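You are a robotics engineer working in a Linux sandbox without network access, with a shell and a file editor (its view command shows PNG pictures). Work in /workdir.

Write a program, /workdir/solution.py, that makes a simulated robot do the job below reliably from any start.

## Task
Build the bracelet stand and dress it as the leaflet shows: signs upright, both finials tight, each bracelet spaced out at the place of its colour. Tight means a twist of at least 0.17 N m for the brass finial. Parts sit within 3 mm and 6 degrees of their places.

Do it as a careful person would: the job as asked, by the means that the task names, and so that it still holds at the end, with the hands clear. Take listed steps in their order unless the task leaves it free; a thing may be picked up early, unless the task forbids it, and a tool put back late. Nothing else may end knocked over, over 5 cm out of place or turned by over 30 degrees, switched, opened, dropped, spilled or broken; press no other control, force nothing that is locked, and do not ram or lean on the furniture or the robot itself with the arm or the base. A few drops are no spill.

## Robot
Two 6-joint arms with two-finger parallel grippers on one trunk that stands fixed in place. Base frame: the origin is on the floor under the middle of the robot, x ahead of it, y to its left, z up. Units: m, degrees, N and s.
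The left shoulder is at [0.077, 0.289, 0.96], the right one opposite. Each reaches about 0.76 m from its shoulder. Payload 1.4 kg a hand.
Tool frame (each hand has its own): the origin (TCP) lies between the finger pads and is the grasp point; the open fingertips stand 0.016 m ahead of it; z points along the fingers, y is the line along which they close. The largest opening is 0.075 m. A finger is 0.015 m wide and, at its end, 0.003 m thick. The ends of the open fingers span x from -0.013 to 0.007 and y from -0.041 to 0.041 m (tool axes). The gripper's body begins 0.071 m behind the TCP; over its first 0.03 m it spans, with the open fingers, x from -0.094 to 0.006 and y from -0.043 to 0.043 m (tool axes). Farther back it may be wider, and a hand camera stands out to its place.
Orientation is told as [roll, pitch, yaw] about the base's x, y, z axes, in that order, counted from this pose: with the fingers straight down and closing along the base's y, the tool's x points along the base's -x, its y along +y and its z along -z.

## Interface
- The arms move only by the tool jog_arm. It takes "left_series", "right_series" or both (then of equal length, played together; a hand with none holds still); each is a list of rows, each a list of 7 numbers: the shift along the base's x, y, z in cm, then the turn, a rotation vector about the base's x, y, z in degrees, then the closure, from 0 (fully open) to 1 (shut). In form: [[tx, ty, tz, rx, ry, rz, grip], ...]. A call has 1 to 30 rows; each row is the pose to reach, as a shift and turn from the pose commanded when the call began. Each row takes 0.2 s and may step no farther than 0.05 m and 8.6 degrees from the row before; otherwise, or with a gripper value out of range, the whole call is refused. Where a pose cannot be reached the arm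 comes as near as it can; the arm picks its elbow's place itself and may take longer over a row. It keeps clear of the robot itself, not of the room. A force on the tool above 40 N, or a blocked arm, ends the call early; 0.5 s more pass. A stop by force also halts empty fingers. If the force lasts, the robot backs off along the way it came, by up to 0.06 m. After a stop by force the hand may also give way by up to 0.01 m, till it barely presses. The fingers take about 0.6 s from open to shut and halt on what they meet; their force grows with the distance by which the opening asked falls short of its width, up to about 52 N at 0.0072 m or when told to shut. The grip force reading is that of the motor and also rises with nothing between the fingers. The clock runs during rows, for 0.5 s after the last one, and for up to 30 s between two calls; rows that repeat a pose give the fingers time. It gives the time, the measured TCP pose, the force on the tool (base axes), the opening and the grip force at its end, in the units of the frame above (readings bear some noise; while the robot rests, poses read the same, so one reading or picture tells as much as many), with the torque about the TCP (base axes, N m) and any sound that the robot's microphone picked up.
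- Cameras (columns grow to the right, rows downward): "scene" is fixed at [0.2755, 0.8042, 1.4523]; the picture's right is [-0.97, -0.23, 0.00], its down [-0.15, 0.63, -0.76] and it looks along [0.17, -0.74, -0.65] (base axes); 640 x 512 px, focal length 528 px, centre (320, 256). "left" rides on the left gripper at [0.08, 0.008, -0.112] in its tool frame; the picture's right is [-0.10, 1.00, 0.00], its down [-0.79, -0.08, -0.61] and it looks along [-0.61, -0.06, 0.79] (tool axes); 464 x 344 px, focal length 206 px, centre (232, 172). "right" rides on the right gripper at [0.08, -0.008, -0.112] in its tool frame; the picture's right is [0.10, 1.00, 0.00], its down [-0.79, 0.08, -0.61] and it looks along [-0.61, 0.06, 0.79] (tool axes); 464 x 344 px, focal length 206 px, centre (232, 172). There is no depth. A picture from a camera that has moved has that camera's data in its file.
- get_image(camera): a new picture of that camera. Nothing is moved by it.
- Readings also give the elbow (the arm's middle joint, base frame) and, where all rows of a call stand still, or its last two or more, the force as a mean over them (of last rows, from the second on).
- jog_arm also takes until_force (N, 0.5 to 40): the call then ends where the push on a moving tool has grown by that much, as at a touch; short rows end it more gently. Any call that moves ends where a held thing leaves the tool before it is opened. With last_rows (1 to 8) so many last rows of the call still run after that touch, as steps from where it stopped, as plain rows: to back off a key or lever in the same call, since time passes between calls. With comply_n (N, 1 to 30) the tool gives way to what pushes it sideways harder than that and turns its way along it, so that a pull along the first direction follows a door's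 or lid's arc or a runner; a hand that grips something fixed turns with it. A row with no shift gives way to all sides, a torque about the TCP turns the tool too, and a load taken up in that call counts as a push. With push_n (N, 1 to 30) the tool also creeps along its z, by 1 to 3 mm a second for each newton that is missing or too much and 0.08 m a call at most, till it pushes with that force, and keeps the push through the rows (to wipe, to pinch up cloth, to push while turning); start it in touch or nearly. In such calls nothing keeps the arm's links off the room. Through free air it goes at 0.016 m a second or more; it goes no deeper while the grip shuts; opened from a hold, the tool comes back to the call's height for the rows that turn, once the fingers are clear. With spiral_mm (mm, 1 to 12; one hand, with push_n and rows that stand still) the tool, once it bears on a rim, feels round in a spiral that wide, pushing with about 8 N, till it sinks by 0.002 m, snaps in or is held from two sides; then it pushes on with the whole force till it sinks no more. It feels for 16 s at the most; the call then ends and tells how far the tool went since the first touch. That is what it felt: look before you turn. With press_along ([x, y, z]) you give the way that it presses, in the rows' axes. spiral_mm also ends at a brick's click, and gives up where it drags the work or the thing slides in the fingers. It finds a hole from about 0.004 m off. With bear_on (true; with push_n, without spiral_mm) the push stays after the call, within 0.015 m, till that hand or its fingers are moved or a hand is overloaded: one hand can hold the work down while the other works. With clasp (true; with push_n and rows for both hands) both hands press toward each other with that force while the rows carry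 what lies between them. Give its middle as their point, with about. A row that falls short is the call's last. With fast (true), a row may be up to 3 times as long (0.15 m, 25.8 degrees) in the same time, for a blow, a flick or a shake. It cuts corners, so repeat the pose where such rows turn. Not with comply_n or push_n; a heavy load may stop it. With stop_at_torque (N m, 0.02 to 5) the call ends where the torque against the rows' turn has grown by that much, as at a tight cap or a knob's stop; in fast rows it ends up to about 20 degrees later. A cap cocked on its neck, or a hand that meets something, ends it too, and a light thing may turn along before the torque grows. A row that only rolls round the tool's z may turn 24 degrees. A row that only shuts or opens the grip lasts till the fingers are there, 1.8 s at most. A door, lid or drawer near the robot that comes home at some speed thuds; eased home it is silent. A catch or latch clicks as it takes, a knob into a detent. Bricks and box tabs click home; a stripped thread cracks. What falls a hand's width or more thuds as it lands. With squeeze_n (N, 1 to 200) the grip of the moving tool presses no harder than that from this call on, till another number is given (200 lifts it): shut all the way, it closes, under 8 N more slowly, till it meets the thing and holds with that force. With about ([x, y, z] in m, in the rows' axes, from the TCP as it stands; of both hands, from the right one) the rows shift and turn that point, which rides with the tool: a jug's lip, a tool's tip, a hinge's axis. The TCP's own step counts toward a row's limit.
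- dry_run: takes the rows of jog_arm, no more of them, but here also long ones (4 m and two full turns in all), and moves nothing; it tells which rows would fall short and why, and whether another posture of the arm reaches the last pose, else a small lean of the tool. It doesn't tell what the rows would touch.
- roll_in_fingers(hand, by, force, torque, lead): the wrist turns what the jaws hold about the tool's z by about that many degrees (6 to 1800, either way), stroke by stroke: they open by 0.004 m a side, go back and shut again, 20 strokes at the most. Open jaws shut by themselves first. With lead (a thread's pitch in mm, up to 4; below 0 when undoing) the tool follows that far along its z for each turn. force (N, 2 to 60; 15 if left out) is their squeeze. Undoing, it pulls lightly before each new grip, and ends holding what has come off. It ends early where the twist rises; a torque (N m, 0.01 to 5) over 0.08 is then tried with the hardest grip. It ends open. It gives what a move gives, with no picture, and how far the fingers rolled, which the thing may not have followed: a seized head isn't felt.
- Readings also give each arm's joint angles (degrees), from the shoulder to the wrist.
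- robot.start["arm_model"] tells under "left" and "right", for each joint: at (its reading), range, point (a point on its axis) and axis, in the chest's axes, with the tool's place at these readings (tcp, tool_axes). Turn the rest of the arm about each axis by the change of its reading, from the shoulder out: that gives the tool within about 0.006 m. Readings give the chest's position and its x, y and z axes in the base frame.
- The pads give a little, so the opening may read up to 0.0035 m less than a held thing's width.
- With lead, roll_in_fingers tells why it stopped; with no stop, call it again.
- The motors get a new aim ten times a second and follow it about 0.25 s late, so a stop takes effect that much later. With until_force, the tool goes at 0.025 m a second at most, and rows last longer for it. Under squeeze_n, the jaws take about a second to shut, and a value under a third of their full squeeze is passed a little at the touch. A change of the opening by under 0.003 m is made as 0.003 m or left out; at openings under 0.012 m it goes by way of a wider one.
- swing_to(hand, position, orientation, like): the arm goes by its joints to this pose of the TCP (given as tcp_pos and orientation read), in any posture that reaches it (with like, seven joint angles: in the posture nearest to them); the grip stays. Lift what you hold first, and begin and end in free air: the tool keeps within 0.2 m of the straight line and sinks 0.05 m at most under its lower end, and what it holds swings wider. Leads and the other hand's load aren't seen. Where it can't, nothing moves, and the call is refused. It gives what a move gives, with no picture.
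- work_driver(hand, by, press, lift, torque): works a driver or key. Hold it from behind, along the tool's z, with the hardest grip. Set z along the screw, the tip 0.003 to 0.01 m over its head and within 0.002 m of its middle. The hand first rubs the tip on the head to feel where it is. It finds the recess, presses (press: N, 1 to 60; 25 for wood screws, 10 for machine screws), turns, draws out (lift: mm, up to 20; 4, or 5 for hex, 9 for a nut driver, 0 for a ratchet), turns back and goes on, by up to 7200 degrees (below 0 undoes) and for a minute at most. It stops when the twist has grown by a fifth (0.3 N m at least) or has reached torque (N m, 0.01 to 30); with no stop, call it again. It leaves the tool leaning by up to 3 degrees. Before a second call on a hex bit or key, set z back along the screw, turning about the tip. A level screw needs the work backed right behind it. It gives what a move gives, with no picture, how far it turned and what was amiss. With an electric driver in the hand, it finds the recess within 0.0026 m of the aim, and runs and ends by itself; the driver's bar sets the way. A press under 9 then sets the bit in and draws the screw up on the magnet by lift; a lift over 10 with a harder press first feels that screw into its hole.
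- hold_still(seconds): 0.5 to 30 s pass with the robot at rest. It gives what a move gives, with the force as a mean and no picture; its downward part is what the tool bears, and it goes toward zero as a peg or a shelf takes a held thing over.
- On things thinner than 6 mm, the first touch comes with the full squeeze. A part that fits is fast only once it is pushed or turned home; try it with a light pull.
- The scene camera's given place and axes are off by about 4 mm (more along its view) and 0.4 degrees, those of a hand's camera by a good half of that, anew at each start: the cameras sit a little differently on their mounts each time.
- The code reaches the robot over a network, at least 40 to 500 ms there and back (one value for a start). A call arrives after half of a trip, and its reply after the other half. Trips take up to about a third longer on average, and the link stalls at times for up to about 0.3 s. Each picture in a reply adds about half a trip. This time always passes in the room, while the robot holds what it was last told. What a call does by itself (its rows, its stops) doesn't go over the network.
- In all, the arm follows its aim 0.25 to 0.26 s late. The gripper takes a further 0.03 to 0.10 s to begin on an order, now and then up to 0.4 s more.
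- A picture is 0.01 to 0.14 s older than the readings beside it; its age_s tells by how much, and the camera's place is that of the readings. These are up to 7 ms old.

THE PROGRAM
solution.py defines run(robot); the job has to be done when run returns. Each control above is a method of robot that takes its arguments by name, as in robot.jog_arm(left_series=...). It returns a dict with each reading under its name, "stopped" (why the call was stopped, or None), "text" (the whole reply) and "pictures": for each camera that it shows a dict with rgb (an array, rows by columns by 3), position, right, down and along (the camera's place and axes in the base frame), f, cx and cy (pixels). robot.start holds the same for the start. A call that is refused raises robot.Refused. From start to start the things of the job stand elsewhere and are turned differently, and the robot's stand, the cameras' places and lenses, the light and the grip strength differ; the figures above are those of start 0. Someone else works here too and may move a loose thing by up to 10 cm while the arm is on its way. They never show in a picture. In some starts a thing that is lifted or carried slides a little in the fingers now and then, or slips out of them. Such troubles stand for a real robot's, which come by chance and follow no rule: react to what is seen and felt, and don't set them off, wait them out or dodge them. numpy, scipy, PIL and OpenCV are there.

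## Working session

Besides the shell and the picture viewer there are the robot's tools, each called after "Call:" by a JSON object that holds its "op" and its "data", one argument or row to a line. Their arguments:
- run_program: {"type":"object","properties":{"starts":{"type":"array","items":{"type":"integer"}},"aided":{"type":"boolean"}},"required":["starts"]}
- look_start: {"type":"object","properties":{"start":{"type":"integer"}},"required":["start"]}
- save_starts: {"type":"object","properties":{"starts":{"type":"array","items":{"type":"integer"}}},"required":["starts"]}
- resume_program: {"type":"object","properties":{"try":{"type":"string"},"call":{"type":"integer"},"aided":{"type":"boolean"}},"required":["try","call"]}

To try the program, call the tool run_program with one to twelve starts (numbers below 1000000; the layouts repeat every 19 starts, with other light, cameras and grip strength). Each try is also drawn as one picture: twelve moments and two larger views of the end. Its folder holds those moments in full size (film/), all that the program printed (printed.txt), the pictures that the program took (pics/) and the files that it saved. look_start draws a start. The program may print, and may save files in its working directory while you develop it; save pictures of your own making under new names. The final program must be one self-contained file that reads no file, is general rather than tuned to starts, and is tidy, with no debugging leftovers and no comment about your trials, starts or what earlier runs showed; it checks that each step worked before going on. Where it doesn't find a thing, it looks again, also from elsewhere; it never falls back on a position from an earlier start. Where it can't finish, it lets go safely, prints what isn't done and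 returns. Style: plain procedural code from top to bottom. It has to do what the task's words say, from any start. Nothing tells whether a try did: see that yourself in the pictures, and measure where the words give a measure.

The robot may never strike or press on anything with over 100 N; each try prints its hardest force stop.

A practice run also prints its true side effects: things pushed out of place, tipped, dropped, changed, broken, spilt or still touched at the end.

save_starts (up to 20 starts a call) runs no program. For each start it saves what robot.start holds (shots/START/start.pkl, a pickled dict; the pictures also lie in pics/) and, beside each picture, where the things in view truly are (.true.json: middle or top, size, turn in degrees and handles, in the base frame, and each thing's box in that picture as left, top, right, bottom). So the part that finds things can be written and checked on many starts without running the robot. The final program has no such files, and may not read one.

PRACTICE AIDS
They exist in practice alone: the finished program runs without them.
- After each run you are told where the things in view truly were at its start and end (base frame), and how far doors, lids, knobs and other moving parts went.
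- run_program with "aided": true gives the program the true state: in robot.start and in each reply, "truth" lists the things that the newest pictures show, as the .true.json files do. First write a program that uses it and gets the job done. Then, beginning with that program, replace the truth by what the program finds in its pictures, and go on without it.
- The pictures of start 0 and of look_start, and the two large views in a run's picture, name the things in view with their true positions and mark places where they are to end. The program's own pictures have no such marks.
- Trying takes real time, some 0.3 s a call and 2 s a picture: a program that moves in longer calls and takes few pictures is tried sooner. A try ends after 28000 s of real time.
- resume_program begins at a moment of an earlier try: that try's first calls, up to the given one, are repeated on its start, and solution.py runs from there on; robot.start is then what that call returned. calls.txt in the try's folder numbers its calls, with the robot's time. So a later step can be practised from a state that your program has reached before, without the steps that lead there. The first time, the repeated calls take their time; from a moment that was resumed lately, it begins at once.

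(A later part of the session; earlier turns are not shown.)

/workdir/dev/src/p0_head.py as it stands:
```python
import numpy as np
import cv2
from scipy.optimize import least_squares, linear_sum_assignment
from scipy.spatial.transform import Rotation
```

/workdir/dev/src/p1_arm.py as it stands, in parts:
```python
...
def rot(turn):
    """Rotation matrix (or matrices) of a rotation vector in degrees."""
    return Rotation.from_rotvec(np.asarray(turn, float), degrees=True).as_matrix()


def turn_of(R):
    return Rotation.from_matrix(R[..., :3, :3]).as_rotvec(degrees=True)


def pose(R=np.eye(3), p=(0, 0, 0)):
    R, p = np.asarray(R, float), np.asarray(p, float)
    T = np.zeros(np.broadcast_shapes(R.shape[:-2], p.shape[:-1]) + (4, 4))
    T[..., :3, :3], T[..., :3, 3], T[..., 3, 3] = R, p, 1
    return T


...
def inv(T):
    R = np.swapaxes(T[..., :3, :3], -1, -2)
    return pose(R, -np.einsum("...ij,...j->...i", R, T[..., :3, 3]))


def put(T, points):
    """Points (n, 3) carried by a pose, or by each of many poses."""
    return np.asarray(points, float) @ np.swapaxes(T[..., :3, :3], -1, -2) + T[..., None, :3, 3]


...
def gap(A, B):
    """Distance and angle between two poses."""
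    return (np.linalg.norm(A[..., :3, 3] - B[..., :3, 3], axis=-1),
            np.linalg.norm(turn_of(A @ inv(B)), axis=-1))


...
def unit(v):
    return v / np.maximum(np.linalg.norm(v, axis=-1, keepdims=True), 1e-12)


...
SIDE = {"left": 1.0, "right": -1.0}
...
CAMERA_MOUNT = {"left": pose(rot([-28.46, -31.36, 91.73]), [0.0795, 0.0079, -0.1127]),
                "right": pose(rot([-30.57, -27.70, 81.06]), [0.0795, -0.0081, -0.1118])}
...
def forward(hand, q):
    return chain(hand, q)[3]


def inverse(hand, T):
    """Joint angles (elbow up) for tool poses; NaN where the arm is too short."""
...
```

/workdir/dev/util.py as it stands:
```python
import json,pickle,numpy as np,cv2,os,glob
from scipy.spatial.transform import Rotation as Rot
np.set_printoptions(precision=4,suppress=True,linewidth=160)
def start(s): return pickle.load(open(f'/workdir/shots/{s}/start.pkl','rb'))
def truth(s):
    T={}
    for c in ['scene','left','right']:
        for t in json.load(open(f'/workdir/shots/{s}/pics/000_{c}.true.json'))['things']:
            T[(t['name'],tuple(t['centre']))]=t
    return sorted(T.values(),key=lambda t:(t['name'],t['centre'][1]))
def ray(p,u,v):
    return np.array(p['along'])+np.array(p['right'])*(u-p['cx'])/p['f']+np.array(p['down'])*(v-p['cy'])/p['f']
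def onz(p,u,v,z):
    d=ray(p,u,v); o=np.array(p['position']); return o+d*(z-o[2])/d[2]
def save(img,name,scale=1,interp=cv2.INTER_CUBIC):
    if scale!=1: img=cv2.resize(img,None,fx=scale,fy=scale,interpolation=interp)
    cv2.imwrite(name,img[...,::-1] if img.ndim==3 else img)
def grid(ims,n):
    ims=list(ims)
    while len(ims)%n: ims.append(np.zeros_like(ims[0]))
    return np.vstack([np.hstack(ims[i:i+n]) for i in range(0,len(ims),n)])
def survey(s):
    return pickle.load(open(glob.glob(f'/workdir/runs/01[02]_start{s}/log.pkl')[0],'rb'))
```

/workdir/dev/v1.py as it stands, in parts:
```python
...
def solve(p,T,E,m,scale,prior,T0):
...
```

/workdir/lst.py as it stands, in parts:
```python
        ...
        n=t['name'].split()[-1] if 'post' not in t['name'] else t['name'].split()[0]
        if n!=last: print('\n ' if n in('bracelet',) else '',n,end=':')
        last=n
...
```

View /tmp/a.png

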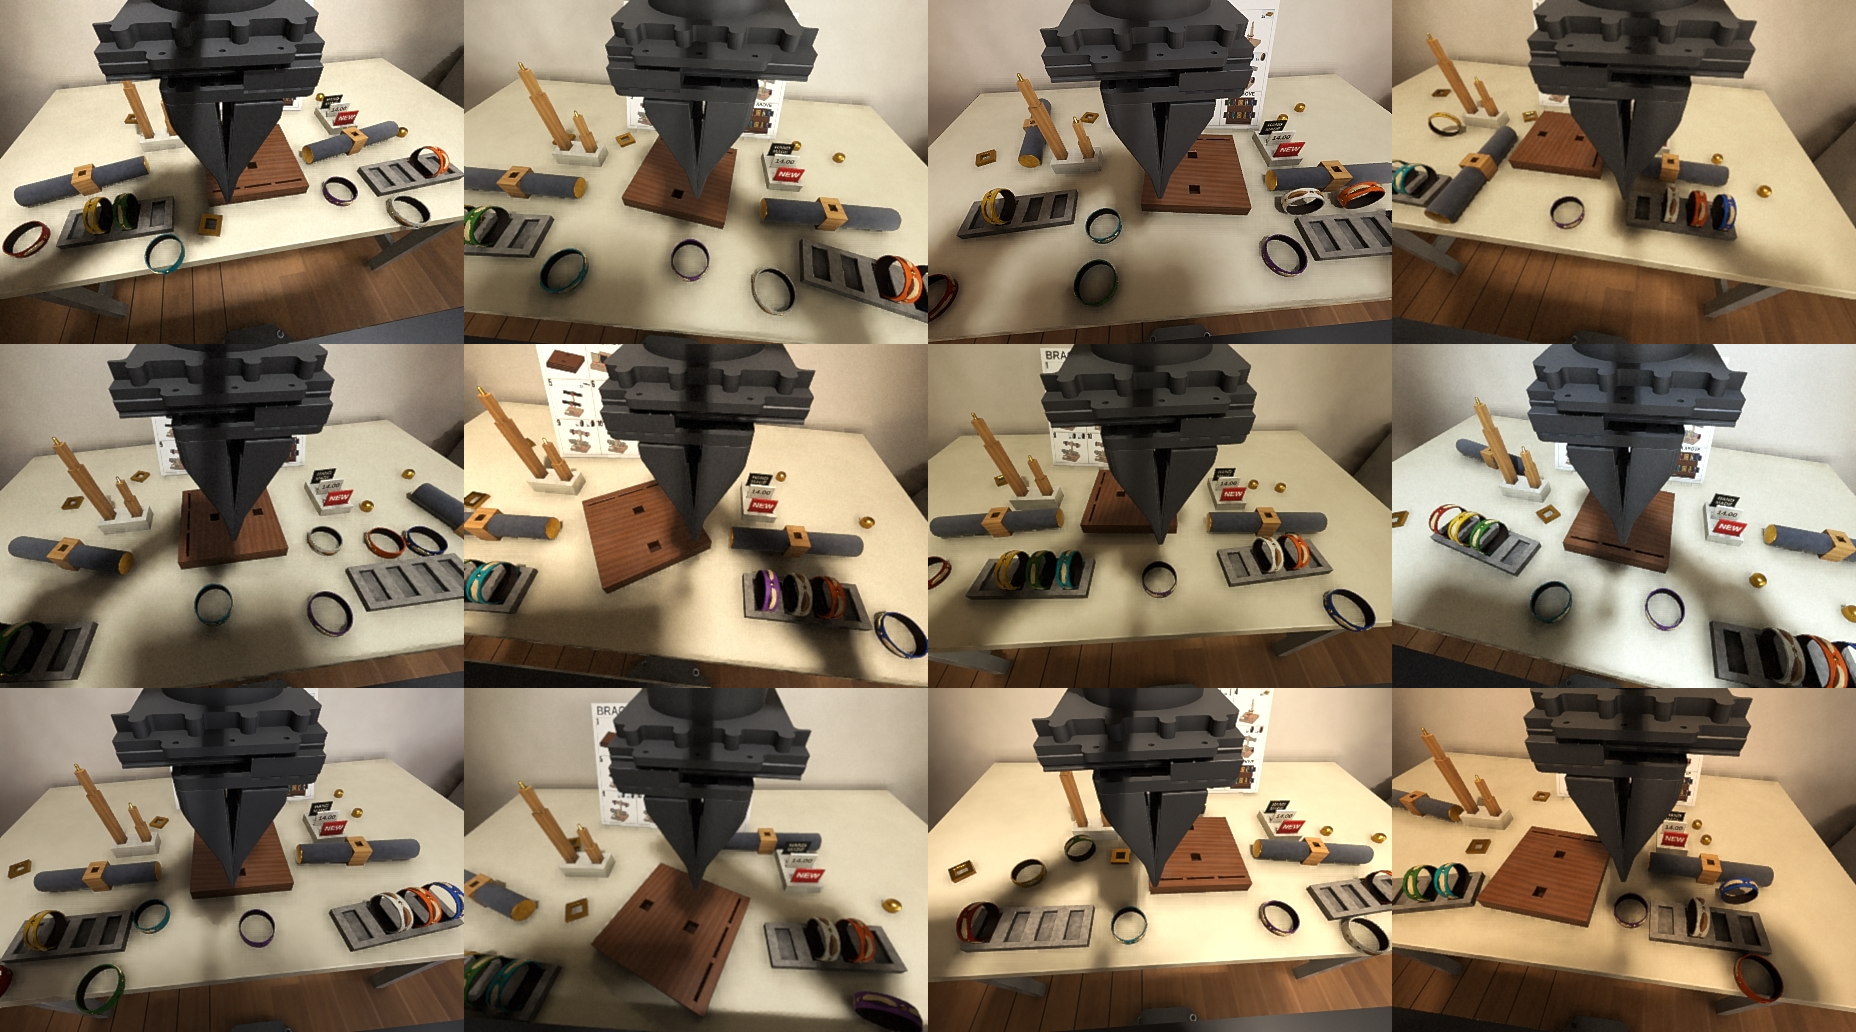

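```bash
cd /workdir/dev
cat > /tmp/v.py <<'E'
import sys; sys.path.insert(0,'/workdir/dev')
from util import *
exec(open('/workdir/dev/src/p0_head.py').read()+open('/workdir/dev/src/p1_arm.py').read())
np.set_printoptions(precision=4,suppress=True,linewidth=200)
for s in range(6):
    L,M=survey(s)
    for h in SIDE:
        p=[p for p in L if p['cam']==h][2]
        C=pose(Rotation.from_matrix(np.array([p['right'],p['down'],p['along']]).T).as_matrix(),p['position'])
        D=inv(forward(h,p['q']))@C; print(s,h,D[:3,3],turn_of(D),p['f'],p['cx'],p['cy'],p['w'])
print(start(0)['arm_model']['left'])
E=[];
for s in range(3,15):
    for m in survey(s)[1]:
        if m['tag']=='' : E.append(np.r_[m['q']-m['goal'],np.sign(m['lead']),m['tau'],1000*gap(forward(m['h'],m['q']),forward(m['h'],m['goal']))[0]])
E=np.array(E); np.set_printoptions(precision=2)
for j in range(6):
    A=np.c_[np.ones(len(E)),E[:,6+j],E[:,6+j]*np.abs(E[:,12+j]),E[:,12+j]]; x=np.linalg.lstsq(A[:,:4 if j in(1,3) else 2],E[:,j],rcond=None)[0]; print(j,x,np.std(E[:,j]-A[:,:len(x)]@x).round(2))
print(np.percentile(E[:,18],[50,90,99]))
E
python /tmp/v.py; cat an6.py | head -40
```

```text
0 left [ 0.0792  0.0086 -0.1129] [-28.4598 -31.4     91.7507] 206.0 232.0 172.0 0.0
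0 right [ 0.0798 -0.0093 -0.112 ] [-30.6443 -27.6813  81.1018] 206.0 232.0 172.0 0.0
1 left [ 0.079   0.008  -0.1129] [-28.3771 -31.3511  91.789 ] 206.0 232.0 172.0 0.0
1 right [ 0.0804 -0.0081 -0.1119] [-30.5413 -27.6585  81.053 ] 206.0 232.0 172.0 0.0
2 left [ 0.0792  0.0077 -0.1129] [-28.2947 -31.3058  91.6178] 206.0 232.0 172.0 0.0
2 right [ 0.0803 -0.0069 -0.1118] [-30.4515 -27.6399  80.9301] 206.0 232.0 172.0 0.0
3 left [ 0.0792  0.0081 -0.1125] [-28.5734 -31.4555  91.7505] 206.0 232.0 172.0 0.0
3 right [ 0.0802 -0.0089 -0.1122] [-30.6962 -27.7936  81.0701] 206.0 232.0 172.0 0.0
4 left [ 0.0795  0.008  -0.1128] [-28.4625 -31.3872  91.6754] 206.0 232.0 172.0 0.0
4 right [ 0.079  -0.009  -0.1117] [-30.583  -27.7602  81.08  ] 206.0 232.0 172.0 0.0
5 left [ 0.0793  0.0081 -0.1125] [-28.3602 -31.3445  91.6879] 206.0 232.0 172.0 0.0
5 right [ 0.0796 -0.0085 -0.1118] [-30.5146 -27.6391  81.1335] 206.0 232.0 172.0 0.0
{'at': [33.33, 19.28, 0.0, 82.75, 77.39, 90.29, 32.43], 'range': [[-148.0, 173.0], [-88.0, 118.0], [0.0, 0.0], [2.0, 175.0], [-88.0, 88.0], [2.0, 178.0], [-118.0, 118.0]], 'point': [[0.06, 0.3, -0.0409], [0.0767, 0.289, 0.0], [0.0767, 0.289, 0.0], [0.1495, 0.2411, 0.2492], [0.3602, 0.1026, 0.2568], [0.3938, 0.0805, 0.1832], [0.3612, 0.1021, 0.1475]], 'axis': [[0.0, 0.0, -1.0], [0.5494, 0.8355, 0.0], [0.0, 0.0, 0.0], [0.5494, 0.8355, 0.0], [0.5494, 0.8355, 0.0], [0.8355, -0.5494, 0.01], [-0.0111, 0.0013, 0.9999]], 'slides': [False, False, False, False, False, False, False], 'tcp': [0.3187, 0.1027, 0.016], 'tool_axes': [[-0.9998, 0.0157, -0.0112], [0.0157, 0.9999, -0.0011], [0.0111, -0.0013, -0.9999]]}
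0 [ 0.01 -0.06] 0.12
1 [-0.19  0.12 -0.   -0.06] 0.18
2 [ 0.08 -0.1 ] 0.37
3 [-0.1   0.23 -0.33 -0.19] 0.25
4 [-0.   -0.21] 0.2
5 [0.01 0.03] 0.18
[2.62 4.55 8.29]
import io,contextlib
with contextlib.redirect_stdout(io.StringIO()): from an4 import *
def fwd(hand,q,g):
    s=SIDE[hand]; R=rot([g[3],g[4],0])@rot([0,0,-s*q[0]])
    p=np.array([0.06,0.3*s,0.96])+g[:3]/1000+R@[0.02,0,0]
    p=p+R@rot([0,q[1],0])@[0,0,UPPER+g[5]/1000]; p=p+R@rot([0,q[1]+q[2]-FORE_BEND,0])@[0,0,FORE+g[6]/1000]
    R=R@rot([0,q[1]+q[2]+q[3],0]); p=p+R@[0,0,WRIST+g[7]/1000]
    R=R@rot([-s*(q[4]-90),0,0])@rot([0,0,-s*q[5]])
    return pose(R,p+R@[HAND_X,0,HAND_Z])
Q0=np.array([30,30,85,45,90,0])
for s in res:
  for h in SIDE:
    X=[x for x in res[s] if x['h']==h and x['inl']>.88]
    M=CAM[h]
    for x in X:
        x['q']=inverse(h,x['C']@inv(M)); x['tau']=grav(h,x['q'])
        cov=np.linalg.inv(x['Hs']*0.1)+np.diag([.0002**2]*3+[np.radians(.05)**2]*3); x['L']=np.linalg.cholesky(np.linalg.inv(cov)).T
    def err(p,x):
        q=x['q']+p[:6]+p[6:12]*np.sign(x['dq'])+p[12:18]*x['tau']+p[27:33]*np.tanh(x['tau']/.1)+p[41:47]*(x['q']-Q0)/57
        C=fwd(h,q,p[33:41])@M@pose(rot(p[18:21]),p[21:24]/1000)
        B=x['B']@pose(rot([0,0,p[24]]),[p[25]/1000,p[26]/1000,0])
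        D=x['T']@inv(inv(C)@B); return np.r_[D[:3,3],Rot.from_matrix(D[:3,:3]).as_rotvec()],(inv(C@x['T'])@B)[:3,3]
    f0=lambda p:np.concatenate([x['L']@err(p,x)[0] for x in X])
    sig=np.r_[[3]*6,[1]*6,[.3]*6,[.3]*3,[2]*3,.4,.4,.4,[.3]*6,[5]*3,1,1,[2]*3,[1]*6]
    p0=np.zeros(47)
    for it in range(2):
        r0=f0(p0); J=np.array([(f0(p0+d*.01)-r0)/.01 for d in np.eye(47)]).T
        if it==0: p0=p0-np.linalg.solve(J.T@J+np.diag(sig**-2.),J.T@r0)
    out=[]
    for name,idx in (('none',[]),('trans',[33,34,35]),('tilt',[36,37]),('len',[38,39,40]),('gain',range(41,47)),('tr+tilt',range(33,38)),('all',range(33,47))):
        sg=sig.copy(); sg[33:]=1e-5; sg[list(idx)]=sig[list(idx)]
        f=least_squares(lambda z:np.r_[r0+J@(z*sg-p0),z],np.zeros(47),jac=lambda z:np.r_[J*sg,np.eye(47)],loss='soft_l1')
        out.append(f'{name} {f.cost:.0f}')
        if name=='tr+tilt': keep=f.x*sg
    print(s,h,out,keep[33:38],keep[:6])
```

```bash
cd /workdir/dev && cat > /tmp/v.py <<'E'
import sys; sys.path.insert(0,'/workdir/dev')
from util import *
L=pickle.load(open('/workdir/runs/003_start0/log.pkl','rb'))
P=[list(r['pictures'].values())[0] for r in L if isinstance(r,dict) and r.get('pictures')]
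print(len(P),[p['rgb'].shape for p in P][:3])
P=[p for p in P if p['rgb'].shape[0]==344]
save(grid([p['rgb'][::-1,::-1] for p in P[:16]],4),'/tmp/a.png',1)
E
python /tmp/v.py; ls ../runs/010_start0/pics | head -8; cat ../runs/010_start0/pics/*left.json | head -c 600
```

```text
16 [(344, 464, 3), (344, 464, 3), (344, 464, 3)]
000_left.json
000_left.png
000_right.json
000_right.png
000_scene.json
000_scene.png
006_scene.json
006_scene.png
{"position": [0.238, 0.1122, 1.0878], "right": [0.1131, 0.9936, 0.0009], "down": [0.7784, -0.0892, 0.6213], "along": [0.6175, -0.0696, -0.7836], "f": 206.0, "cx": 232.0, "cy": 172.0, "age_s": 0.034}{"position": [0.1689, 0.5293, 1.1081], "right": [0.1012, 0.9949, 0.0019], "down": [0.7633, -0.0789, 0.6412], "along": [0.638, -0.0634, -0.7674], "f": 206.0, "cx": 232.0, "cy": 172.0, "age_s": 0.033}{"position": [0.1659, 0.2885, 1.108], "right": [0.1021, 0.9948, 0.0047], "down": [0.7676, -0.0819, 0.6357], "along": [0.6327, -0.0613, -0.772], "f": 206.0, "cx": 232.0, "cy": 172.0, "age_s": 0.05}{"positi
```

View /tmp/a.png

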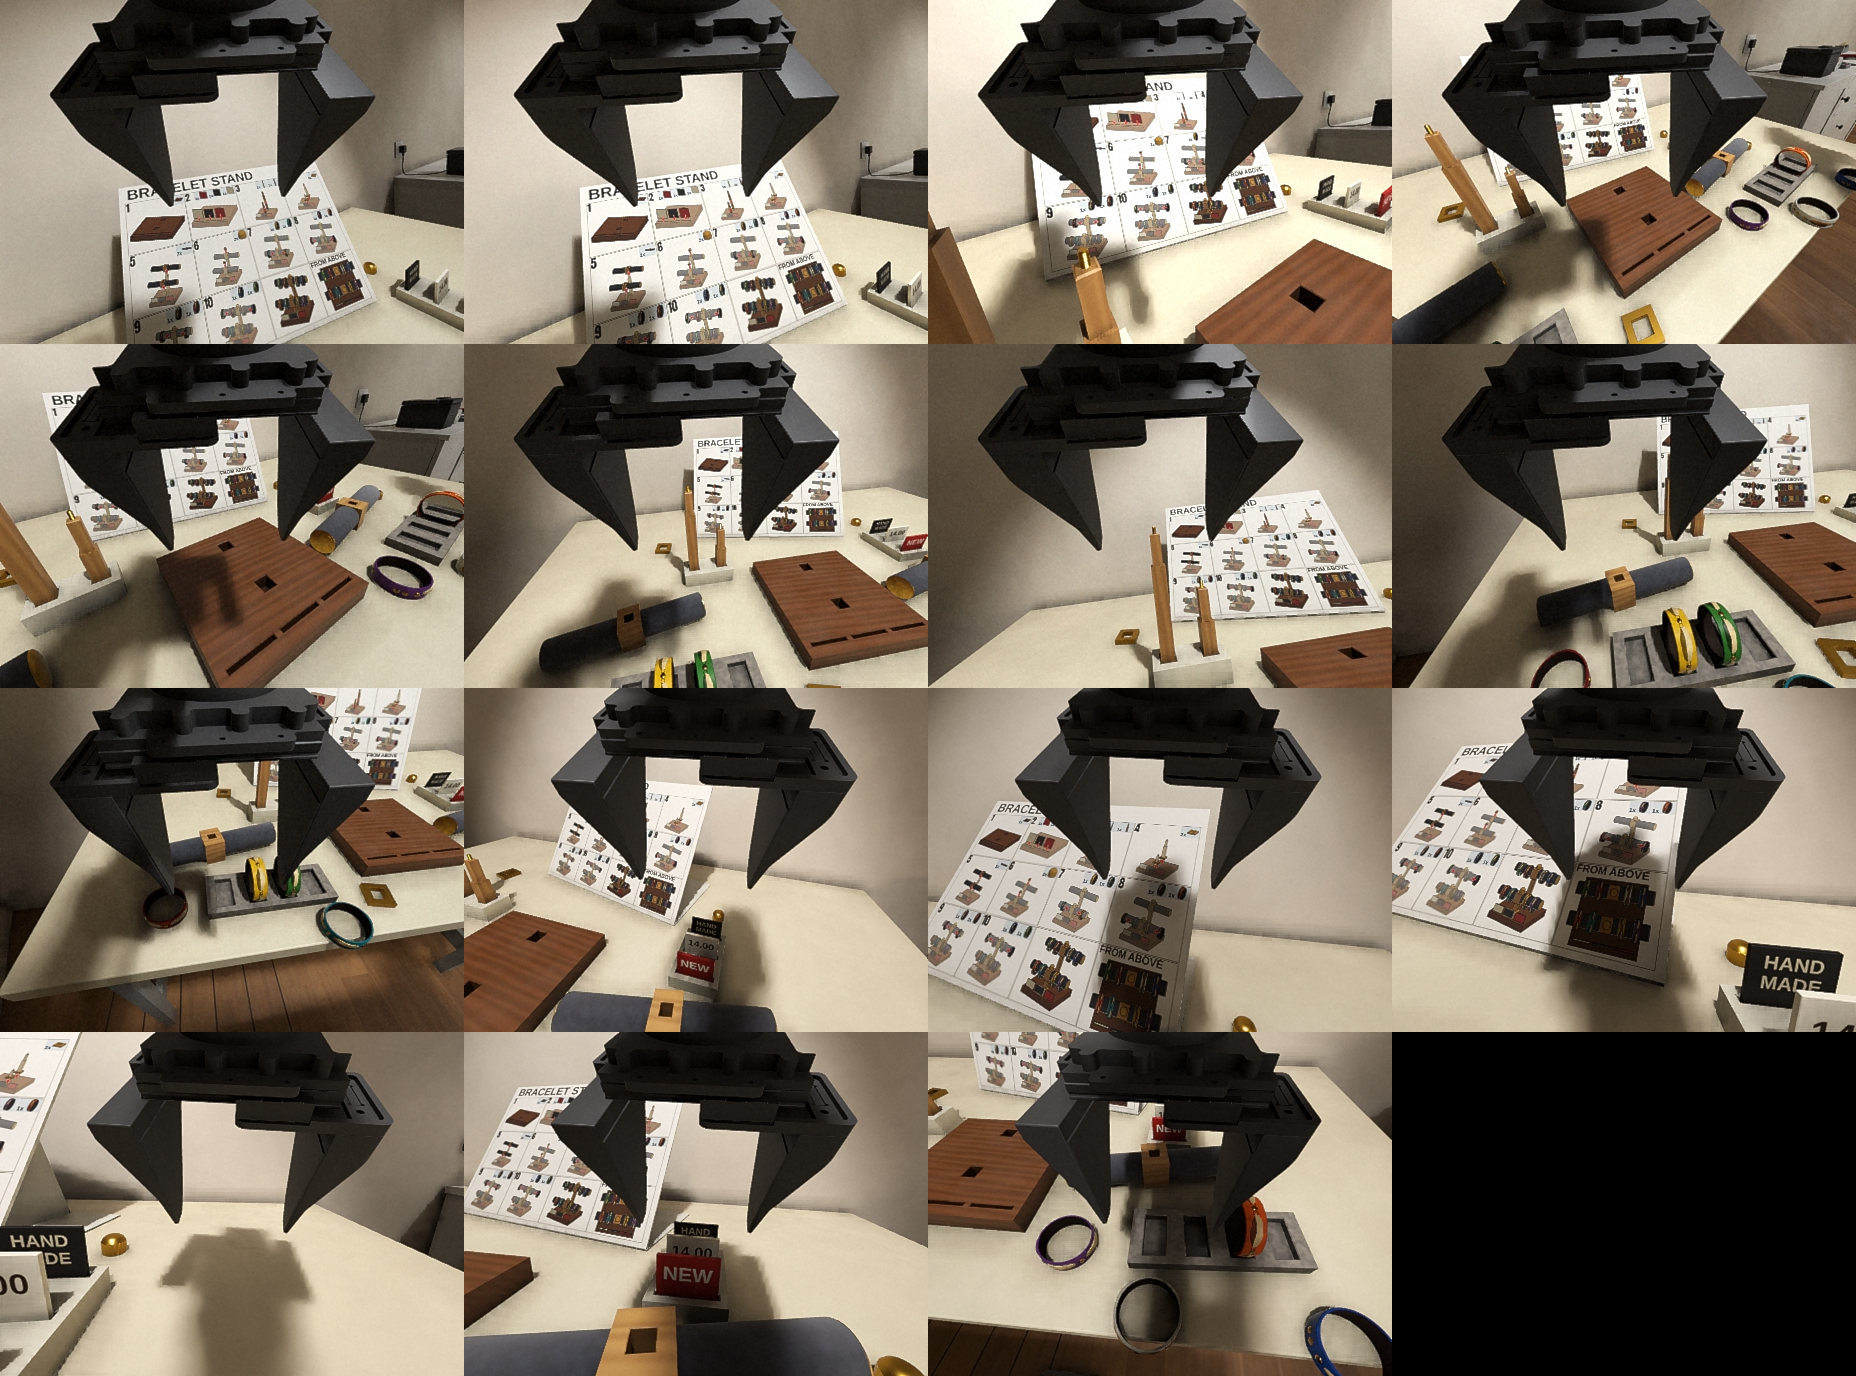

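```bash
cd /workdir/dev && cat > src/p2_shapes.py <<'E'


# ---------------------------------------------------------------- shapes of the things (sizes in mm)

TABLE_Z = 0.74
# Materials: mean and spread of log red/green, log blue/green and log brightness, each relative to the table top.
MATERIALS = {
    "table": (0.0, 0.0, -0.1, 0.04, 0.06, 0.35),
    "walnut": (0.5, -0.1, -0.9, 0.1, 0.08, 0.4),
    "oak": (0.35, -0.4, -0.5, 0.1, 0.15, 0.4),
    "brass": (0.3, -0.8, -0.7, 0.1, 0.3, 0.5),
    "velvet": (-0.05, 0.25, -1.0, 0.06, 0.1, 0.5),
    "grey": (0.0, 0.12, -0.8, 0.05, 0.08, 0.45),
    "pale": (0.0, 0.08, -0.1, 0.04, 0.06, 0.3),
    "paper": (0.0, 0.15, 0.0, 0.04, 0.06, 0.3),
    "black": (0.0, 0.1, -2.0, 0.15, 0.15, 0.5),
    "red": (1.0, 0.1, -0.9, 0.3, 0.15, 0.4),
    "laced": (0.1, -0.1, -1.0, 0.6, 0.6, 0.6),
}
MATERIAL = {name: k for k, name in enumerate(MATERIALS)}
AXES = np.eye(3)


def spaced(half, step):
    n = int(np.ceil(2 * half / step))
    return (np.arange(n) + 0.5) * 2 * half / n - half


def block(size, centre, material, step=6):
    """Edge samples (point, direction, two face normals, outline only), skin samples and solids of a box."""
    half, centre = np.array(size) / 2, np.array(centre, float)
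    edges, skin = [], []
    for k in range(3):
        i, j = (k + 1) % 3, (k + 2) % 3
        for a in (-1, 1):
            for b in (-1, 1):
                corner = centre + a * half[i] * AXES[i] + b * half[j] * AXES[j]
                edges += [np.r_[corner + t * AXES[k], AXES[k], a * AXES[i], b * AXES[j], 0] for t in spaced(half[k], step)]
            skin += [np.r_[centre + a * half[k] * AXES[k] + u * AXES[i] + v * AXES[j], a * AXES[k], MATERIAL[material]]
                     for u in spaced(half[i], step) for v in spaced(half[j], step)]
    return edges, skin, [(pose(p=centre), half, half)], []


def drum(radius, length, centre, axis, material, cap=None, wall=None, step=6):
    """The same for a cylinder along one axis, or for a tube with that wall."""
    centre, along = np.array(centre, float), AXES[axis]
    ray = lambda a: np.cos(a) * AXES[(axis + 1) % 3] + np.sin(a) * AXES[(axis + 2) % 3]
    edges, skin, solids = [], [], []
    for a in np.arange(32) * np.pi / 16:
        edges += [np.r_[centre + radius * ray(a) + t * along, along, ray(a - np.pi / 32), ray(a + np.pi / 32), 1]
                  for t in spaced(length / 2, 1.5 * step)]
    for r, out, paint in [(radius, 1, material)] + ([(radius - wall, -1, cap)] if wall else []):
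        for a in spaced(np.pi, min(step / r, 0.4)):
            edges += [np.r_[centre + r * ray(a) + end * length / 2 * along, ray(a + np.pi / 2), end * along, out * ray(a), 0]
                      for end in (-1, 1)]
            skin += [np.r_[centre + r * ray(a) + t * along, out * ray(a), MATERIAL[paint]] for t in spaced(length / 2, step)]
    if wall:
        for a in np.arange(12) * np.pi / 6:
            frame = pose(np.array([ray(a), ray(a + np.pi / 2), along]).T, centre + (radius - wall / 2) * ray(a))
            solids.append((frame, np.array([wall, radius * 0.54, length]) / 2, np.array([wall - 1, radius * 0.5, length]) / 2))
    else:
        skin += [np.r_[centre + r * ray(a) + end * length / 2 * along, end * along, MATERIAL[cap or material]]
                 for end in (-1, 1) for r in spaced(radius / 2, step) + radius / 2 for a in spaced(np.pi, step / r)]
        solids.append((pose(p=centre), np.where(along, length / 2, radius), np.where(along, length / 2, 0.7 * radius)))
    return edges, skin, solids, []


def mouth(size, centre, up, material, step=4):
    """The rim of a rectangular hole in a level face, and what is seen in it."""
    half, centre, normal = np.array(size) / 2, np.array(centre, float), up * AXES[2]
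    edges = [np.r_[centre + a * half[1 - k] * AXES[1 - k] + t * AXES[k], AXES[k], normal, normal, 0]
             for k in (0, 1) for a in (-1, 1) for t in spaced(half[k], step)]
    skin = [np.r_[centre + [u, v, 0], normal, MATERIAL[material]]
            for u in spaced(half[0], step) for v in spaced(half[1], step)] if material else []
    return edges, skin, [], [(centre, np.r_[half + 1, 1])]


def shape(*pieces):
    """Join pieces; skin that lies in a hole or against another piece is dropped."""
    edges, skin = [], []
    for piece in pieces:
        others = [other for other in pieces if other is not piece]
        covers = [(frame[:3, 3], half + 0.1) for other in others for frame, _, half in other[2]]
        covers += [hole for other in others for hole in other[3]]
        edges += piece[0]
        skin += [row for row in piece[1] if not any((np.abs(row[:3] - centre) < half).all() for centre, half in covers)]
    edges, skin = np.array(edges), np.array(skin)
    edges[:, :3] /= 1000
    skin[:, :3] /= 1000
    frames, halves, cores = map(np.array, zip(*[solid for piece in pieces for solid in piece[2]]))
    frames[:, :3, 3] /= 1000
    order = np.random.default_rng(0).permutation
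    return {"edges": order(edges), "skin": order(skin), "frames": frames, "halves": halves / 1000,
            "cores": cores / 1000 - 0.0003, "radius": np.linalg.norm(edges[:, :3], axis=1).max()}


def post_shape(shaft):
    return shape(block((20, 20, shaft), (0, 0, shaft / 2), "oak"), block((16, 16, TENON), (0, 0, shaft + TENON / 2), "oak"),
                 drum(3, STUD, (0, 0, shaft + TENON + STUD / 2), 2, "brass", step=4))


def sign_shape(material):
    return shape(block((4, 54, 54), (0, 0, 0), material, 5))


TENON, STUD = 45, 10
SHAFT = {"short post": 72, "tall post": 157}
SOCKET_X = {"short post": -30, "tall post": 66}
SLOT_X, SLOT_Y = -86, {"cream sign": 64, "black sign": 0, "red sign": -64}
SHAPES = {
    "base": shape(block((208, 204, 28), (0, 0, -14), "walnut", 8),
                  *[mouth((20.8, 20.8), (x, 0, 0), 1, "black") for x in SOCKET_X.values()],
                  *[mouth((5.2, 55.4), (SLOT_X, y, 0), 1, "black", 7) for y in SLOT_Y.values()]),
    "bar": shape(block((36, 46, 46), (0, 0, 0), "oak"), *[mouth((17, 17), (0, 0, 23 * up), up, None) for up in (-1, 1)],
                 *[drum(22, 107, (71.5 * end, 0, 0), 0, "velvet", "brass", step=8) for end in (-1, 1)]),
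    "short post": post_shape(SHAFT["short post"]),
    "tall post": post_shape(SHAFT["tall post"]),
    "collar": shape(*[block((40, 9.5, 9), (0, 15.25 * end, 0), "brass", 4) for end in (-1, 1)],
                    *[block((9.5, 40, 9), (15.25 * end, 0, 0), "brass", 4) for end in (-1, 1)]),
    "finial": shape(drum(12, 14, (0, 0, -4), 2, "brass", step=4), drum(8, 6, (0, 0, 6), 2, "brass", step=4)),
    "cream sign": sign_shape("pale"),
    "black sign": sign_shape("black"),
    "red sign": sign_shape("red"),
    "bracelet": shape(drum(32.5, 20, (0, 0, 0), 0, "laced", "black", wall=3)),
    "tray": shape(block((200, 80, 16), (0, 0, 0), "grey", 8), *[mouth((24, 50), (x, 0, 8), 1, "grey", 8) for x in (-72, -24, 24, 72)]),
    "rack": shape(block((120, 70, 26), (0, 0, 0), "pale")),
    "holder": shape(block((40, 100, 30), (0, 0, 0), "pale")),
    "leaflet": shape(block((3, 420, 310), (0, 0, 0), "paper", 20)),
}
E
cat > src/p3_vision.py <<'E'


# ---------------------------------------------------------------- pictures

def colour_table():
    """For each colour bin and material: how much likelier that material is than the background."""
    bins = np.stack(np.meshgrid(*[low + (np.arange(n) + 0.5) * step for low, step, n in COLOUR_BINS], indexing="ij"), -1)
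    bins, model = bins.reshape(-1, 1, 3), np.array(list(MATERIALS.values()))
    spread = np.sqrt(model[:, 3:] ** 2 + np.array([0.03, 0.04, 0]) ** 2 * np.maximum(-bins[..., 2:], 0) ** 2)
    likely = np.exp(-0.5 * (((bins - model[:, :3]) / spread) ** 2).sum(-1)) / spread.prod(-1) + 0.05
    return np.clip(np.log(likely / likely.mean(1, keepdims=True)) / 2, -1, 1).astype(np.float32)


COLOUR_BINS = [(-1.2, 0.04, 70), (-1.6, 0.05, 56), (-3.0, 0.2, 18)]
COLOUR_TABLE = colour_table()


def project(picture, X):
    return X[..., :2] / np.maximum(X[..., 2:], 1e-3) * picture["f"] + picture["centre"]


def in_sight(picture, X, pixels):
    """Whether points fall on a part of the picture that the gripper leaves free, and their places in it."""
    rows, columns = picture["free"].shape
    u = np.clip(pixels[..., 0] + 0.5, 0, columns - 1).astype(np.int32)
    v = np.clip(pixels[..., 1] + 0.5, 0, rows - 1).astype(np.int32)
    place = v * columns + u
    return picture["free"].ravel()[place] & (X[..., 2] > 0.02), place


def gripper_pieces(width):
    """Corners of convex pieces (tool frame) that cover the fingers and the gripper's body."""
    finger = np.array([[6, 0, 16], [-9, 0, 16], [6, 3, 16], [-9, 3, 16], [6, 12, -15], [6, 23, -48], [6, 0, -52],
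                       [-26, 0, -10], [-26, 12, -10], [-48, 0, -29], [-48, 20, -29]]) / 1000
    heel = np.array([[x, y, z] for x, z in ((7, -48), (7, -72), (-93, -72), (-93, -48), (-48, -29)) for y in (0, 31)]) / 1000
    body = np.array([[x, y, z] for x in (-94, 9) for y in (-47, 47) for z in (-56, -95)]) / 1000
    return [(piece + [0, width / 2, 0]) * [1, side, 1] for piece in (finger, heel) for side in (-1, 1)] + [body]


def develop(shot, hand, mount, width, way):
    """A picture made ready for fitting: colour bins, edge directions and the part that the gripper leaves free."""
    seen_from = pose(Rotation.from_matrix(np.array([shot["right"], shot["down"], shot["along"]]).T).as_matrix(), shot["position"])
    smooth = cv2.GaussianBlur(shot["rgb"].astype(np.float32), (0, 0), 0.6)
    picture = {"hand": hand, "q": inverse(hand, seen_from @ inv(CAMERA_MOUNT[hand])), "way": way, "width": width,
               "smooth": smooth, "f": shot["f"], "centre": np.array([shot["cx"], shot["cy"]]) - 0.5}
    free = np.zeros(smooth.shape[:2], np.uint8)
    free[3:-3, 3:-3] = 1
    for piece in gripper_pieces(width):
        outline = cv2.convexHull(np.round(project(picture, put(inv(mount), piece))).astype(np.int32))
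        cv2.fillPoly(free, [outline], 0)
        cv2.polylines(free, [outline], True, 0, 6)
    picture["free"] = free > 0
    shade = np.log(smooth + 12)
    du, dv = cv2.Sobel(shade, cv2.CV_32F, 1, 0) / 8, cv2.Sobel(shade, cv2.CV_32F, 0, 1) / 8
    uu, vv, uv = [cv2.GaussianBlur(product.sum(-1), (0, 0), 1.3) for product in (du * du, dv * dv, du * dv)]
    picture["grain"] = (np.stack([uu - vv, 2 * uv], -1) / (uu + vv + 0.004)[..., None]).reshape(-1, 2)
    picture["tint"] = np.stack([shade[..., 0] - shade[..., 1], shade[..., 2] - shade[..., 1], shade.mean(-1)], -1)
    return picture


def table_pixels(picture, eye):
    """Tints of the pixels that look at the stretch of table in front of the robot."""
    x, y = np.meshgrid(np.arange(0.3, 0.72, 0.01), np.arange(-0.5, 0.6, 0.01))
    X = put(inv(eye), np.stack([x.ravel(), y.ravel(), np.full(x.size, TABLE_Z)], -1))
    seen, place = in_sight(picture, X, project(picture, X))
    return picture["tint"].reshape(-1, 3)[place[seen]]


def balance(picture, eye, cast):
    """Refer the colours to those of the table top, and bin them."""
    tints = table_pixels(picture, eye)
    tints = tints[np.abs(tints[:, :2] - cast[:2]).max(1) < 0.06]
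    level = np.percentile(tints[:, 2], 75) if len(tints) > 150 else cast[2]
    picture["tint"] = picture["tint"] - np.float32([cast[0], cast[1], level])
    index = [np.clip((picture["tint"][..., k] - low) / step, 0, n - 1).astype(np.int32) for k, (low, step, n) in enumerate(COLOUR_BINS)]
    picture["bins"] = np.ravel_multi_index(index, [n for _, _, n in COLOUR_BINS]).ravel()


# ---------------------------------------------------------------- fitting shapes to pictures

def blocked(eye, points, frames, halves):
    """Whether a box stands between the eye and each point."""
    if not len(frames):
        return np.zeros(len(points), bool)
    back = inv(frames)
    start = put(back, [eye])
    with np.errstate(divide="ignore", invalid="ignore"):
        way = put(back, points) - start
        a, b = (-halves[:, None] - start) / way, (halves[:, None] - start) / way
    enter, leave = np.minimum(a, b).max(-1), np.maximum(a, b).min(-1)
    return ((enter < leave) & (enter < 0.995) & (enter > 0)).any(0)


def edges_in_view(picture, T, edges):
    """Pixels and normals of edge samples at poses T in the camera, and which are outlines or creases in sight."""
    X, turn = put(T, edges[:, :3]), np.swapaxes(T[..., :3, :3], -1, -2)
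    eye = inv(T)[..., None, :3, 3]
    sight = unit(edges[:, :3] - eye)
    a, b = (sight * edges[:, 6:9]).sum(-1), (sight * edges[:, 9:12]).sum(-1)
    pixels, along = project(picture, X), edges[:, 3:6] @ turn
    normal = unit((along[..., :2] * X[..., 2:] - X[..., :2] * along[..., 2:])[..., ::-1] * [1, -1])
    seen, place = in_sight(picture, X, pixels)
    outline = seen & np.where(edges[:, 12] > 0, a * b < 0, (np.minimum(a, b) < -0.1) & ((a * b < 0) | (a == b)))
    crease = seen & ~outline & (edges[:, 12] == 0) & (np.maximum(a, b) < 0)
    return pixels, normal, place, outline, crease


def likeness(kind, poses, views, samples=120):
    """How well a shape at each pose fits the colours and edges of the views (-1 to 1), and how much of it is seen."""
    skin, edges = SHAPES[kind]["skin"][:samples], SHAPES[kind]["edges"][:2 * samples]
    sums = np.zeros((4, len(poses)))
    for view in views:
        picture, cameras = view["picture"], inv(view["eye"]) @ poses
        ahead = np.nonzero(cameras[:, 2, 3] > 0.3 * np.linalg.norm(cameras[:, :3, 3], axis=1))[0]
        for some in np.array_split(ahead, len(ahead) // 1000 + 1):
            T = cameras[some]
            X = put(T, skin[:, :3])
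            seen, place = in_sight(picture, X, project(picture, X))
            facing = -(unit(X) * (skin[:, 3:6] @ np.swapaxes(T[:, :3, :3], 1, 2))).sum(-1)
            near = 1 / np.maximum(np.linalg.norm(T[:, :3, 3], axis=1), 0.3) ** 2
            weight = seen * np.maximum(facing, 0) * (view["depth"][place] > X[..., 2] - 0.01)
            sums[0, some] += near * (weight * COLOUR_TABLE[picture["bins"][place], skin[:, 6].astype(int)]).sum(1)
            sums[1, some] += near * weight.sum(1)
            _, normal, place, outline, _ = edges_in_view(picture, T, edges)
            outline &= view["depth"][place] > put(T, edges[:, :3])[..., 2] - 0.01
            grain = picture["grain"][place]
            agree = grain[..., 0] * (normal[..., 0] ** 2 - normal[..., 1] ** 2) + grain[..., 1] * 2 * normal.prod(-1)
            sums[2, some] += near * (outline * agree).sum(1)
            sums[3, some] += near * outline.sum(1)
    doubt = 0.25 * len(skin)
    return sums[0] / (sums[1] + doubt), sums[2] / (sums[3] + doubt)


def trace(view, kind, T, reach, edges=None):
    """Look across each visible edge sample for the nearest clear edge in the picture."""
    picture, form = view["picture"], SHAPES[kind]
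    edges = form["edges"] if edges is None else edges
    pixels, normal, _, outline, crease = edges_in_view(picture, inv(view["eye"]) @ T, edges)
    seen = np.nonzero(outline | crease & (reach < 4))[0]
    seen = seen[~blocked(view["eye"][:3, 3], put(T, edges[seen, :3]), np.concatenate([view["frames"], T @ form["frames"]]),
                         np.concatenate([view["cores"], form["cores"]]))]
    if not len(seen):
        return None
    pixels, normal, steps = pixels[seen], normal[seen], np.arange(-reach - 1, reach + 1.01, 0.5)
    profile = 0
    for aside in (-1.2, 0, 1.2):
        where = (pixels[:, None] + normal[:, None] * steps[:, None] + aside * normal[:, None, ::-1] * [1, -1]).astype(np.float32)
        profile = profile + cv2.remap(picture["smooth"], where[..., 0], where[..., 1], cv2.INTER_LINEAR, borderMode=cv2.BORDER_REPLICATE) / 3
    slope = np.linalg.norm(profile[:, 2:] - profile[:, :-2], axis=-1)
    before, peak, after, steps = slope[:, :-2], slope[:, 1:-1], slope[:, 2:], steps[2:-2]
    strength = peak / (profile[:, 2:-2].mean(-1) + 25) * ((peak >= before) & (peak >= after))
    best = (np.sqrt(strength) * np.exp(-0.5 * (steps / (0.8 * reach)) ** 2)).argmax(1)
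    a, b, c, strength = [array[np.arange(len(best)), best] for array in (before, peak, after, strength)]
    offset = steps[best] + 0.5 * np.clip(0.5 * (a - c) / (a - 2 * b + c - 1e-6), -0.5, 0.5)
    return {"points": edges[seen, :3], "pixels": pixels + normal * offset[:, None], "normal": normal, "which": seen,
            "weight": np.clip((strength - 0.04) / 0.2, 0, 1) * np.where(outline[seen], 1, 0.4), "outline": outline[seen]}


def refine(kind, start, views, spread, reach=4, axes=None):
    """Fit a shape's pose to the edges in the views. The pose may leave the start by the spread (3 mm, 3 degrees)
    in the given axes. Gives the pose, the share of outline found, its number of samples and the fit's information."""
    axes = pose(p=start[:3, 3]) if axes is None else axes
    stiffness = np.diag((np.array(spread, float) * np.repeat([0.001, np.pi / 180], 3)) ** -2.0)
    T, reaches = start, [reach * 0.62 ** k for k in range(8) if reach * 0.62 ** k > 2.2] + [2, 2]
    for reach in reaches:
        traces = [(view, trace(view, kind, T, reach)) for view in views]
        traces = [(view, found) for view, found in traces if found]
        if not traces:
            return start, 0.0, 0, np.zeros((6, 6))
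        scale = max(0.35 * reach - 0.1, 0.6)
        for _ in range(3):
            information, pull, misses = np.zeros((6, 6)), np.zeros(6), []
            for view, found in traces:
                camera = inv(view["eye"]) @ axes
                local = put(inv(axes) @ T, found["points"])
                X, normal = put(camera, local), found["normal"]
                miss = ((found["pixels"] - project(view["picture"], X)) * normal).sum(1)
                slope = np.c_[normal, -(normal * X[:, :2]).sum(1) / X[:, 2]] * view["picture"]["f"] / X[:, 2:] @ camera[:3, :3]
                J = np.c_[slope, np.cross(local, slope)]
                weight = found["weight"] / (1 + (miss / scale) ** 2) ** 2 / (2 * scale) ** 2
                information += J.T @ (J * weight[:, None])
                pull += J.T @ (weight * miss)
                misses.append(((np.abs(miss) < 1) & (found["weight"] > 0.1))[found["outline"]])
            off = inv(axes) @ T @ inv(start) @ axes
            step = np.linalg.solve(information + stiffness, pull - stiffness @ np.r_[off[:3, 3], np.radians(turn_of(off))])
            T = axes @ pose(rot(np.degrees(step[3:])), step[:3]) @ inv(axes) @ T
    hits = np.concatenate(misses)
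    return T, hits.sum() / (len(hits) + 3), len(hits), information
E
cat > lib.py <<'E'
import sys,time; sys.path.insert(0,'/workdir/dev')
from util import *
for _f in sorted(glob.glob('/workdir/dev/src/p*.py')): exec(compile(open(_f).read(),_f,'exec'))
def bare(pic,eye): return dict(picture=pic,eye=eye,frames=np.zeros((0,4,4)),cores=np.zeros((0,3)),depth=np.full(344*464,9.,np.float32))
def overlay(view,items,k=2,mask=False):
    pic=view['picture']; im=cv2.resize(np.clip(pic['smooth'],0,255).astype(np.uint8),None,fx=k,fy=k,interpolation=cv2.INTER_CUBIC)
    if mask: im[cv2.resize(pic['free'].astype(np.uint8),None,fx=k,fy=k,interpolation=cv2.INTER_NEAREST)==0,0]+=60
    for kind,T in items:
        f=trace(view,kind,T,2)
        if f:
            for u in project(pic,put(inv(view['eye'])@T,f['points'])): cv2.circle(im,tuple(np.int32((u+.5)*k)),max(1,k//3),(0,255,0),-1)
    return im[::-1,::-1]
def true_things(s):
    out=[]
    for t in truth(s):
        n=t['name']; c=np.array(t['centre']); y=t['yaw']
        if 'base' in n: out.append(('base',pose(rot([0,0,y+90]),[c[0],c[1],.768])))
        elif 'post' in n: out.append((n.split()[0]+' post',pose(rot([0,0,y+90]),[c[0],c[1],.746])))
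        elif 'collar' in n: out.append(('collar',pose(rot([0,0,y]),c)))
        elif 'velvet' in n: out.append(('bar',pose(rot([0,0,y]),c)))
        elif 'bracelet' in n: out.append(('bracelet',pose(rot([0,0,y])@rot([0,t['tilt'],0]),c)))
    S=sorted([t['centre'] for t in truth(s) if 'sign' in t['name']])
    if len(S)==3: out+=[(k+' sign',pose(p=c)) for k,c in zip(('red','cream','black'),S)]
    return out
E
cat > /tmp/v.py <<'E'
import sys; sys.path.insert(0,'/workdir/dev')
import time; t=time.time()
from lib import *
print(time.time()-t,{k:(len(v['edges']),len(v['skin'])) for k,v in SHAPES.items()})
ims=[]
for s in (0,3,5):
  L,M=survey(s); B=dict(true_things(s))['base']
  for h in SIDE:
    p=[p for p in L if p['cam']==h][3 if s else 9]
    t=time.time(); pic=develop(p,h,CAMERA_MOUNT[h],p['w'],p['way']); t1=time.time()
    eye=forward(h,pic['q'])@CAMERA_MOUNT[h]; v=bare(pic,eye)
    T,ql,n,H=refine('base',B,[v],[10,10,10,5,5,5],30,axes=eye); print(s,h,ql,n,t1-t,time.time()-t1)
    ims.append(overlay(v,[('base',T)],1,True))
save(grid(ims,3),'/tmp/a.png',1.3)
E
python /tmp/v.py
```

```text
1.122718095779419 {'base': (326, 1732), 'bar': (776, 774), 'short post': (232, 363), 'tall post': (292, 603), 'collar': (256, 288), 'finial': (198, 174), 'cream sign': (92, 286), 'black sign': (92, 286), 'red sign': (92, 286), 'bracelet': (228, 264), 'tray': (228, 568), 'rack': (148, 800), 'holder': (116, 478), 'leaflet': (152, 746)}
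0 left 0.8709677419354839 214 0.023089885711669922 0.032996416091918945
0 right 0.9815668202764977 214 0.0319364070892334 0.0401461124420166
3 left 0.9769585253456221 214 0.020781755447387695 0.027506113052368164
3 right 0.9861751152073732 214 0.015537261962890625 0.024953126907348633
5 left 0.9736842105263158 111 0.015368938446044922 0.018704652786254883
5 right 0.9781021897810219 134 0.01529693603515625 0.016309022903442383
```

View /tmp/a.png

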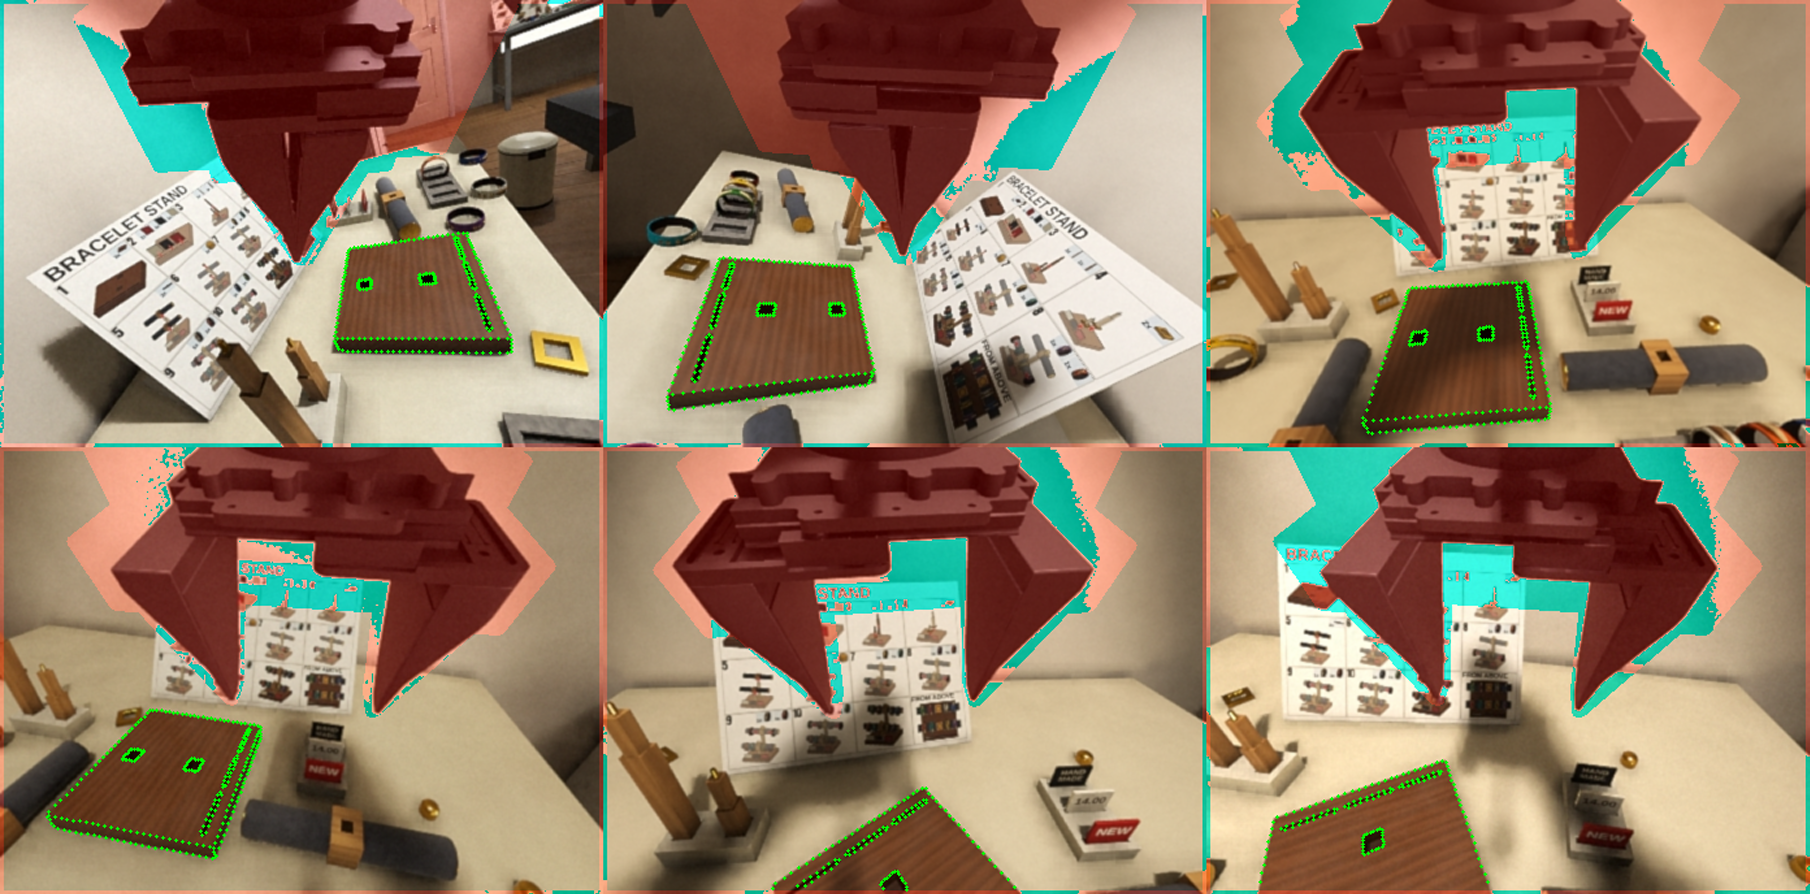

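```bash
cd /workdir/dev && cat > /tmp/v.py <<'E'
import sys; sys.path.insert(0,'/workdir/dev')
from lib import *
ims=[]
for s,h,i in ((3,'left',4),(3,'right',4),(5,'left',4),(5,'right',4)):
    L,M=survey(s); p=[p for p in L if p['cam']==h][i]; k=5
    im=cv2.resize((255*(p['rgb']/255.)**.5).astype(np.uint8),None,fx=k,fy=k,interpolation=cv2.INTER_CUBIC)
    pic=dict(f=206,centre=np.array([231.5,171.5])); w=p['w']/2*1000
    for sd in(-1,1):
      for P,c in (([[6,w,z] for z in range(-50,17,4)],(0,255,0)),([[x,w,16] for x in range(-9,7,3)],(255,0,0)),([[-9,w,16],[-26,w,-10.5],[-48,w,-29]],(0,0,255)),([[6,w+3,16]],(255,255,0))):
        for u in project(pic,put(inv(CAMERA_MOUNT[h]),np.array(P)*[1,sd,1]/1000)): cv2.circle(im,tuple(np.int32((u+.5)*k)),2,c,-1)
    ims.append(im[125*k:260*k,130*k:335*k][::-1,::-1])
save(grid(ims,2),'/tmp/a.png',.9)
E
python /tmp/v.py
```

```text
(no output)
```

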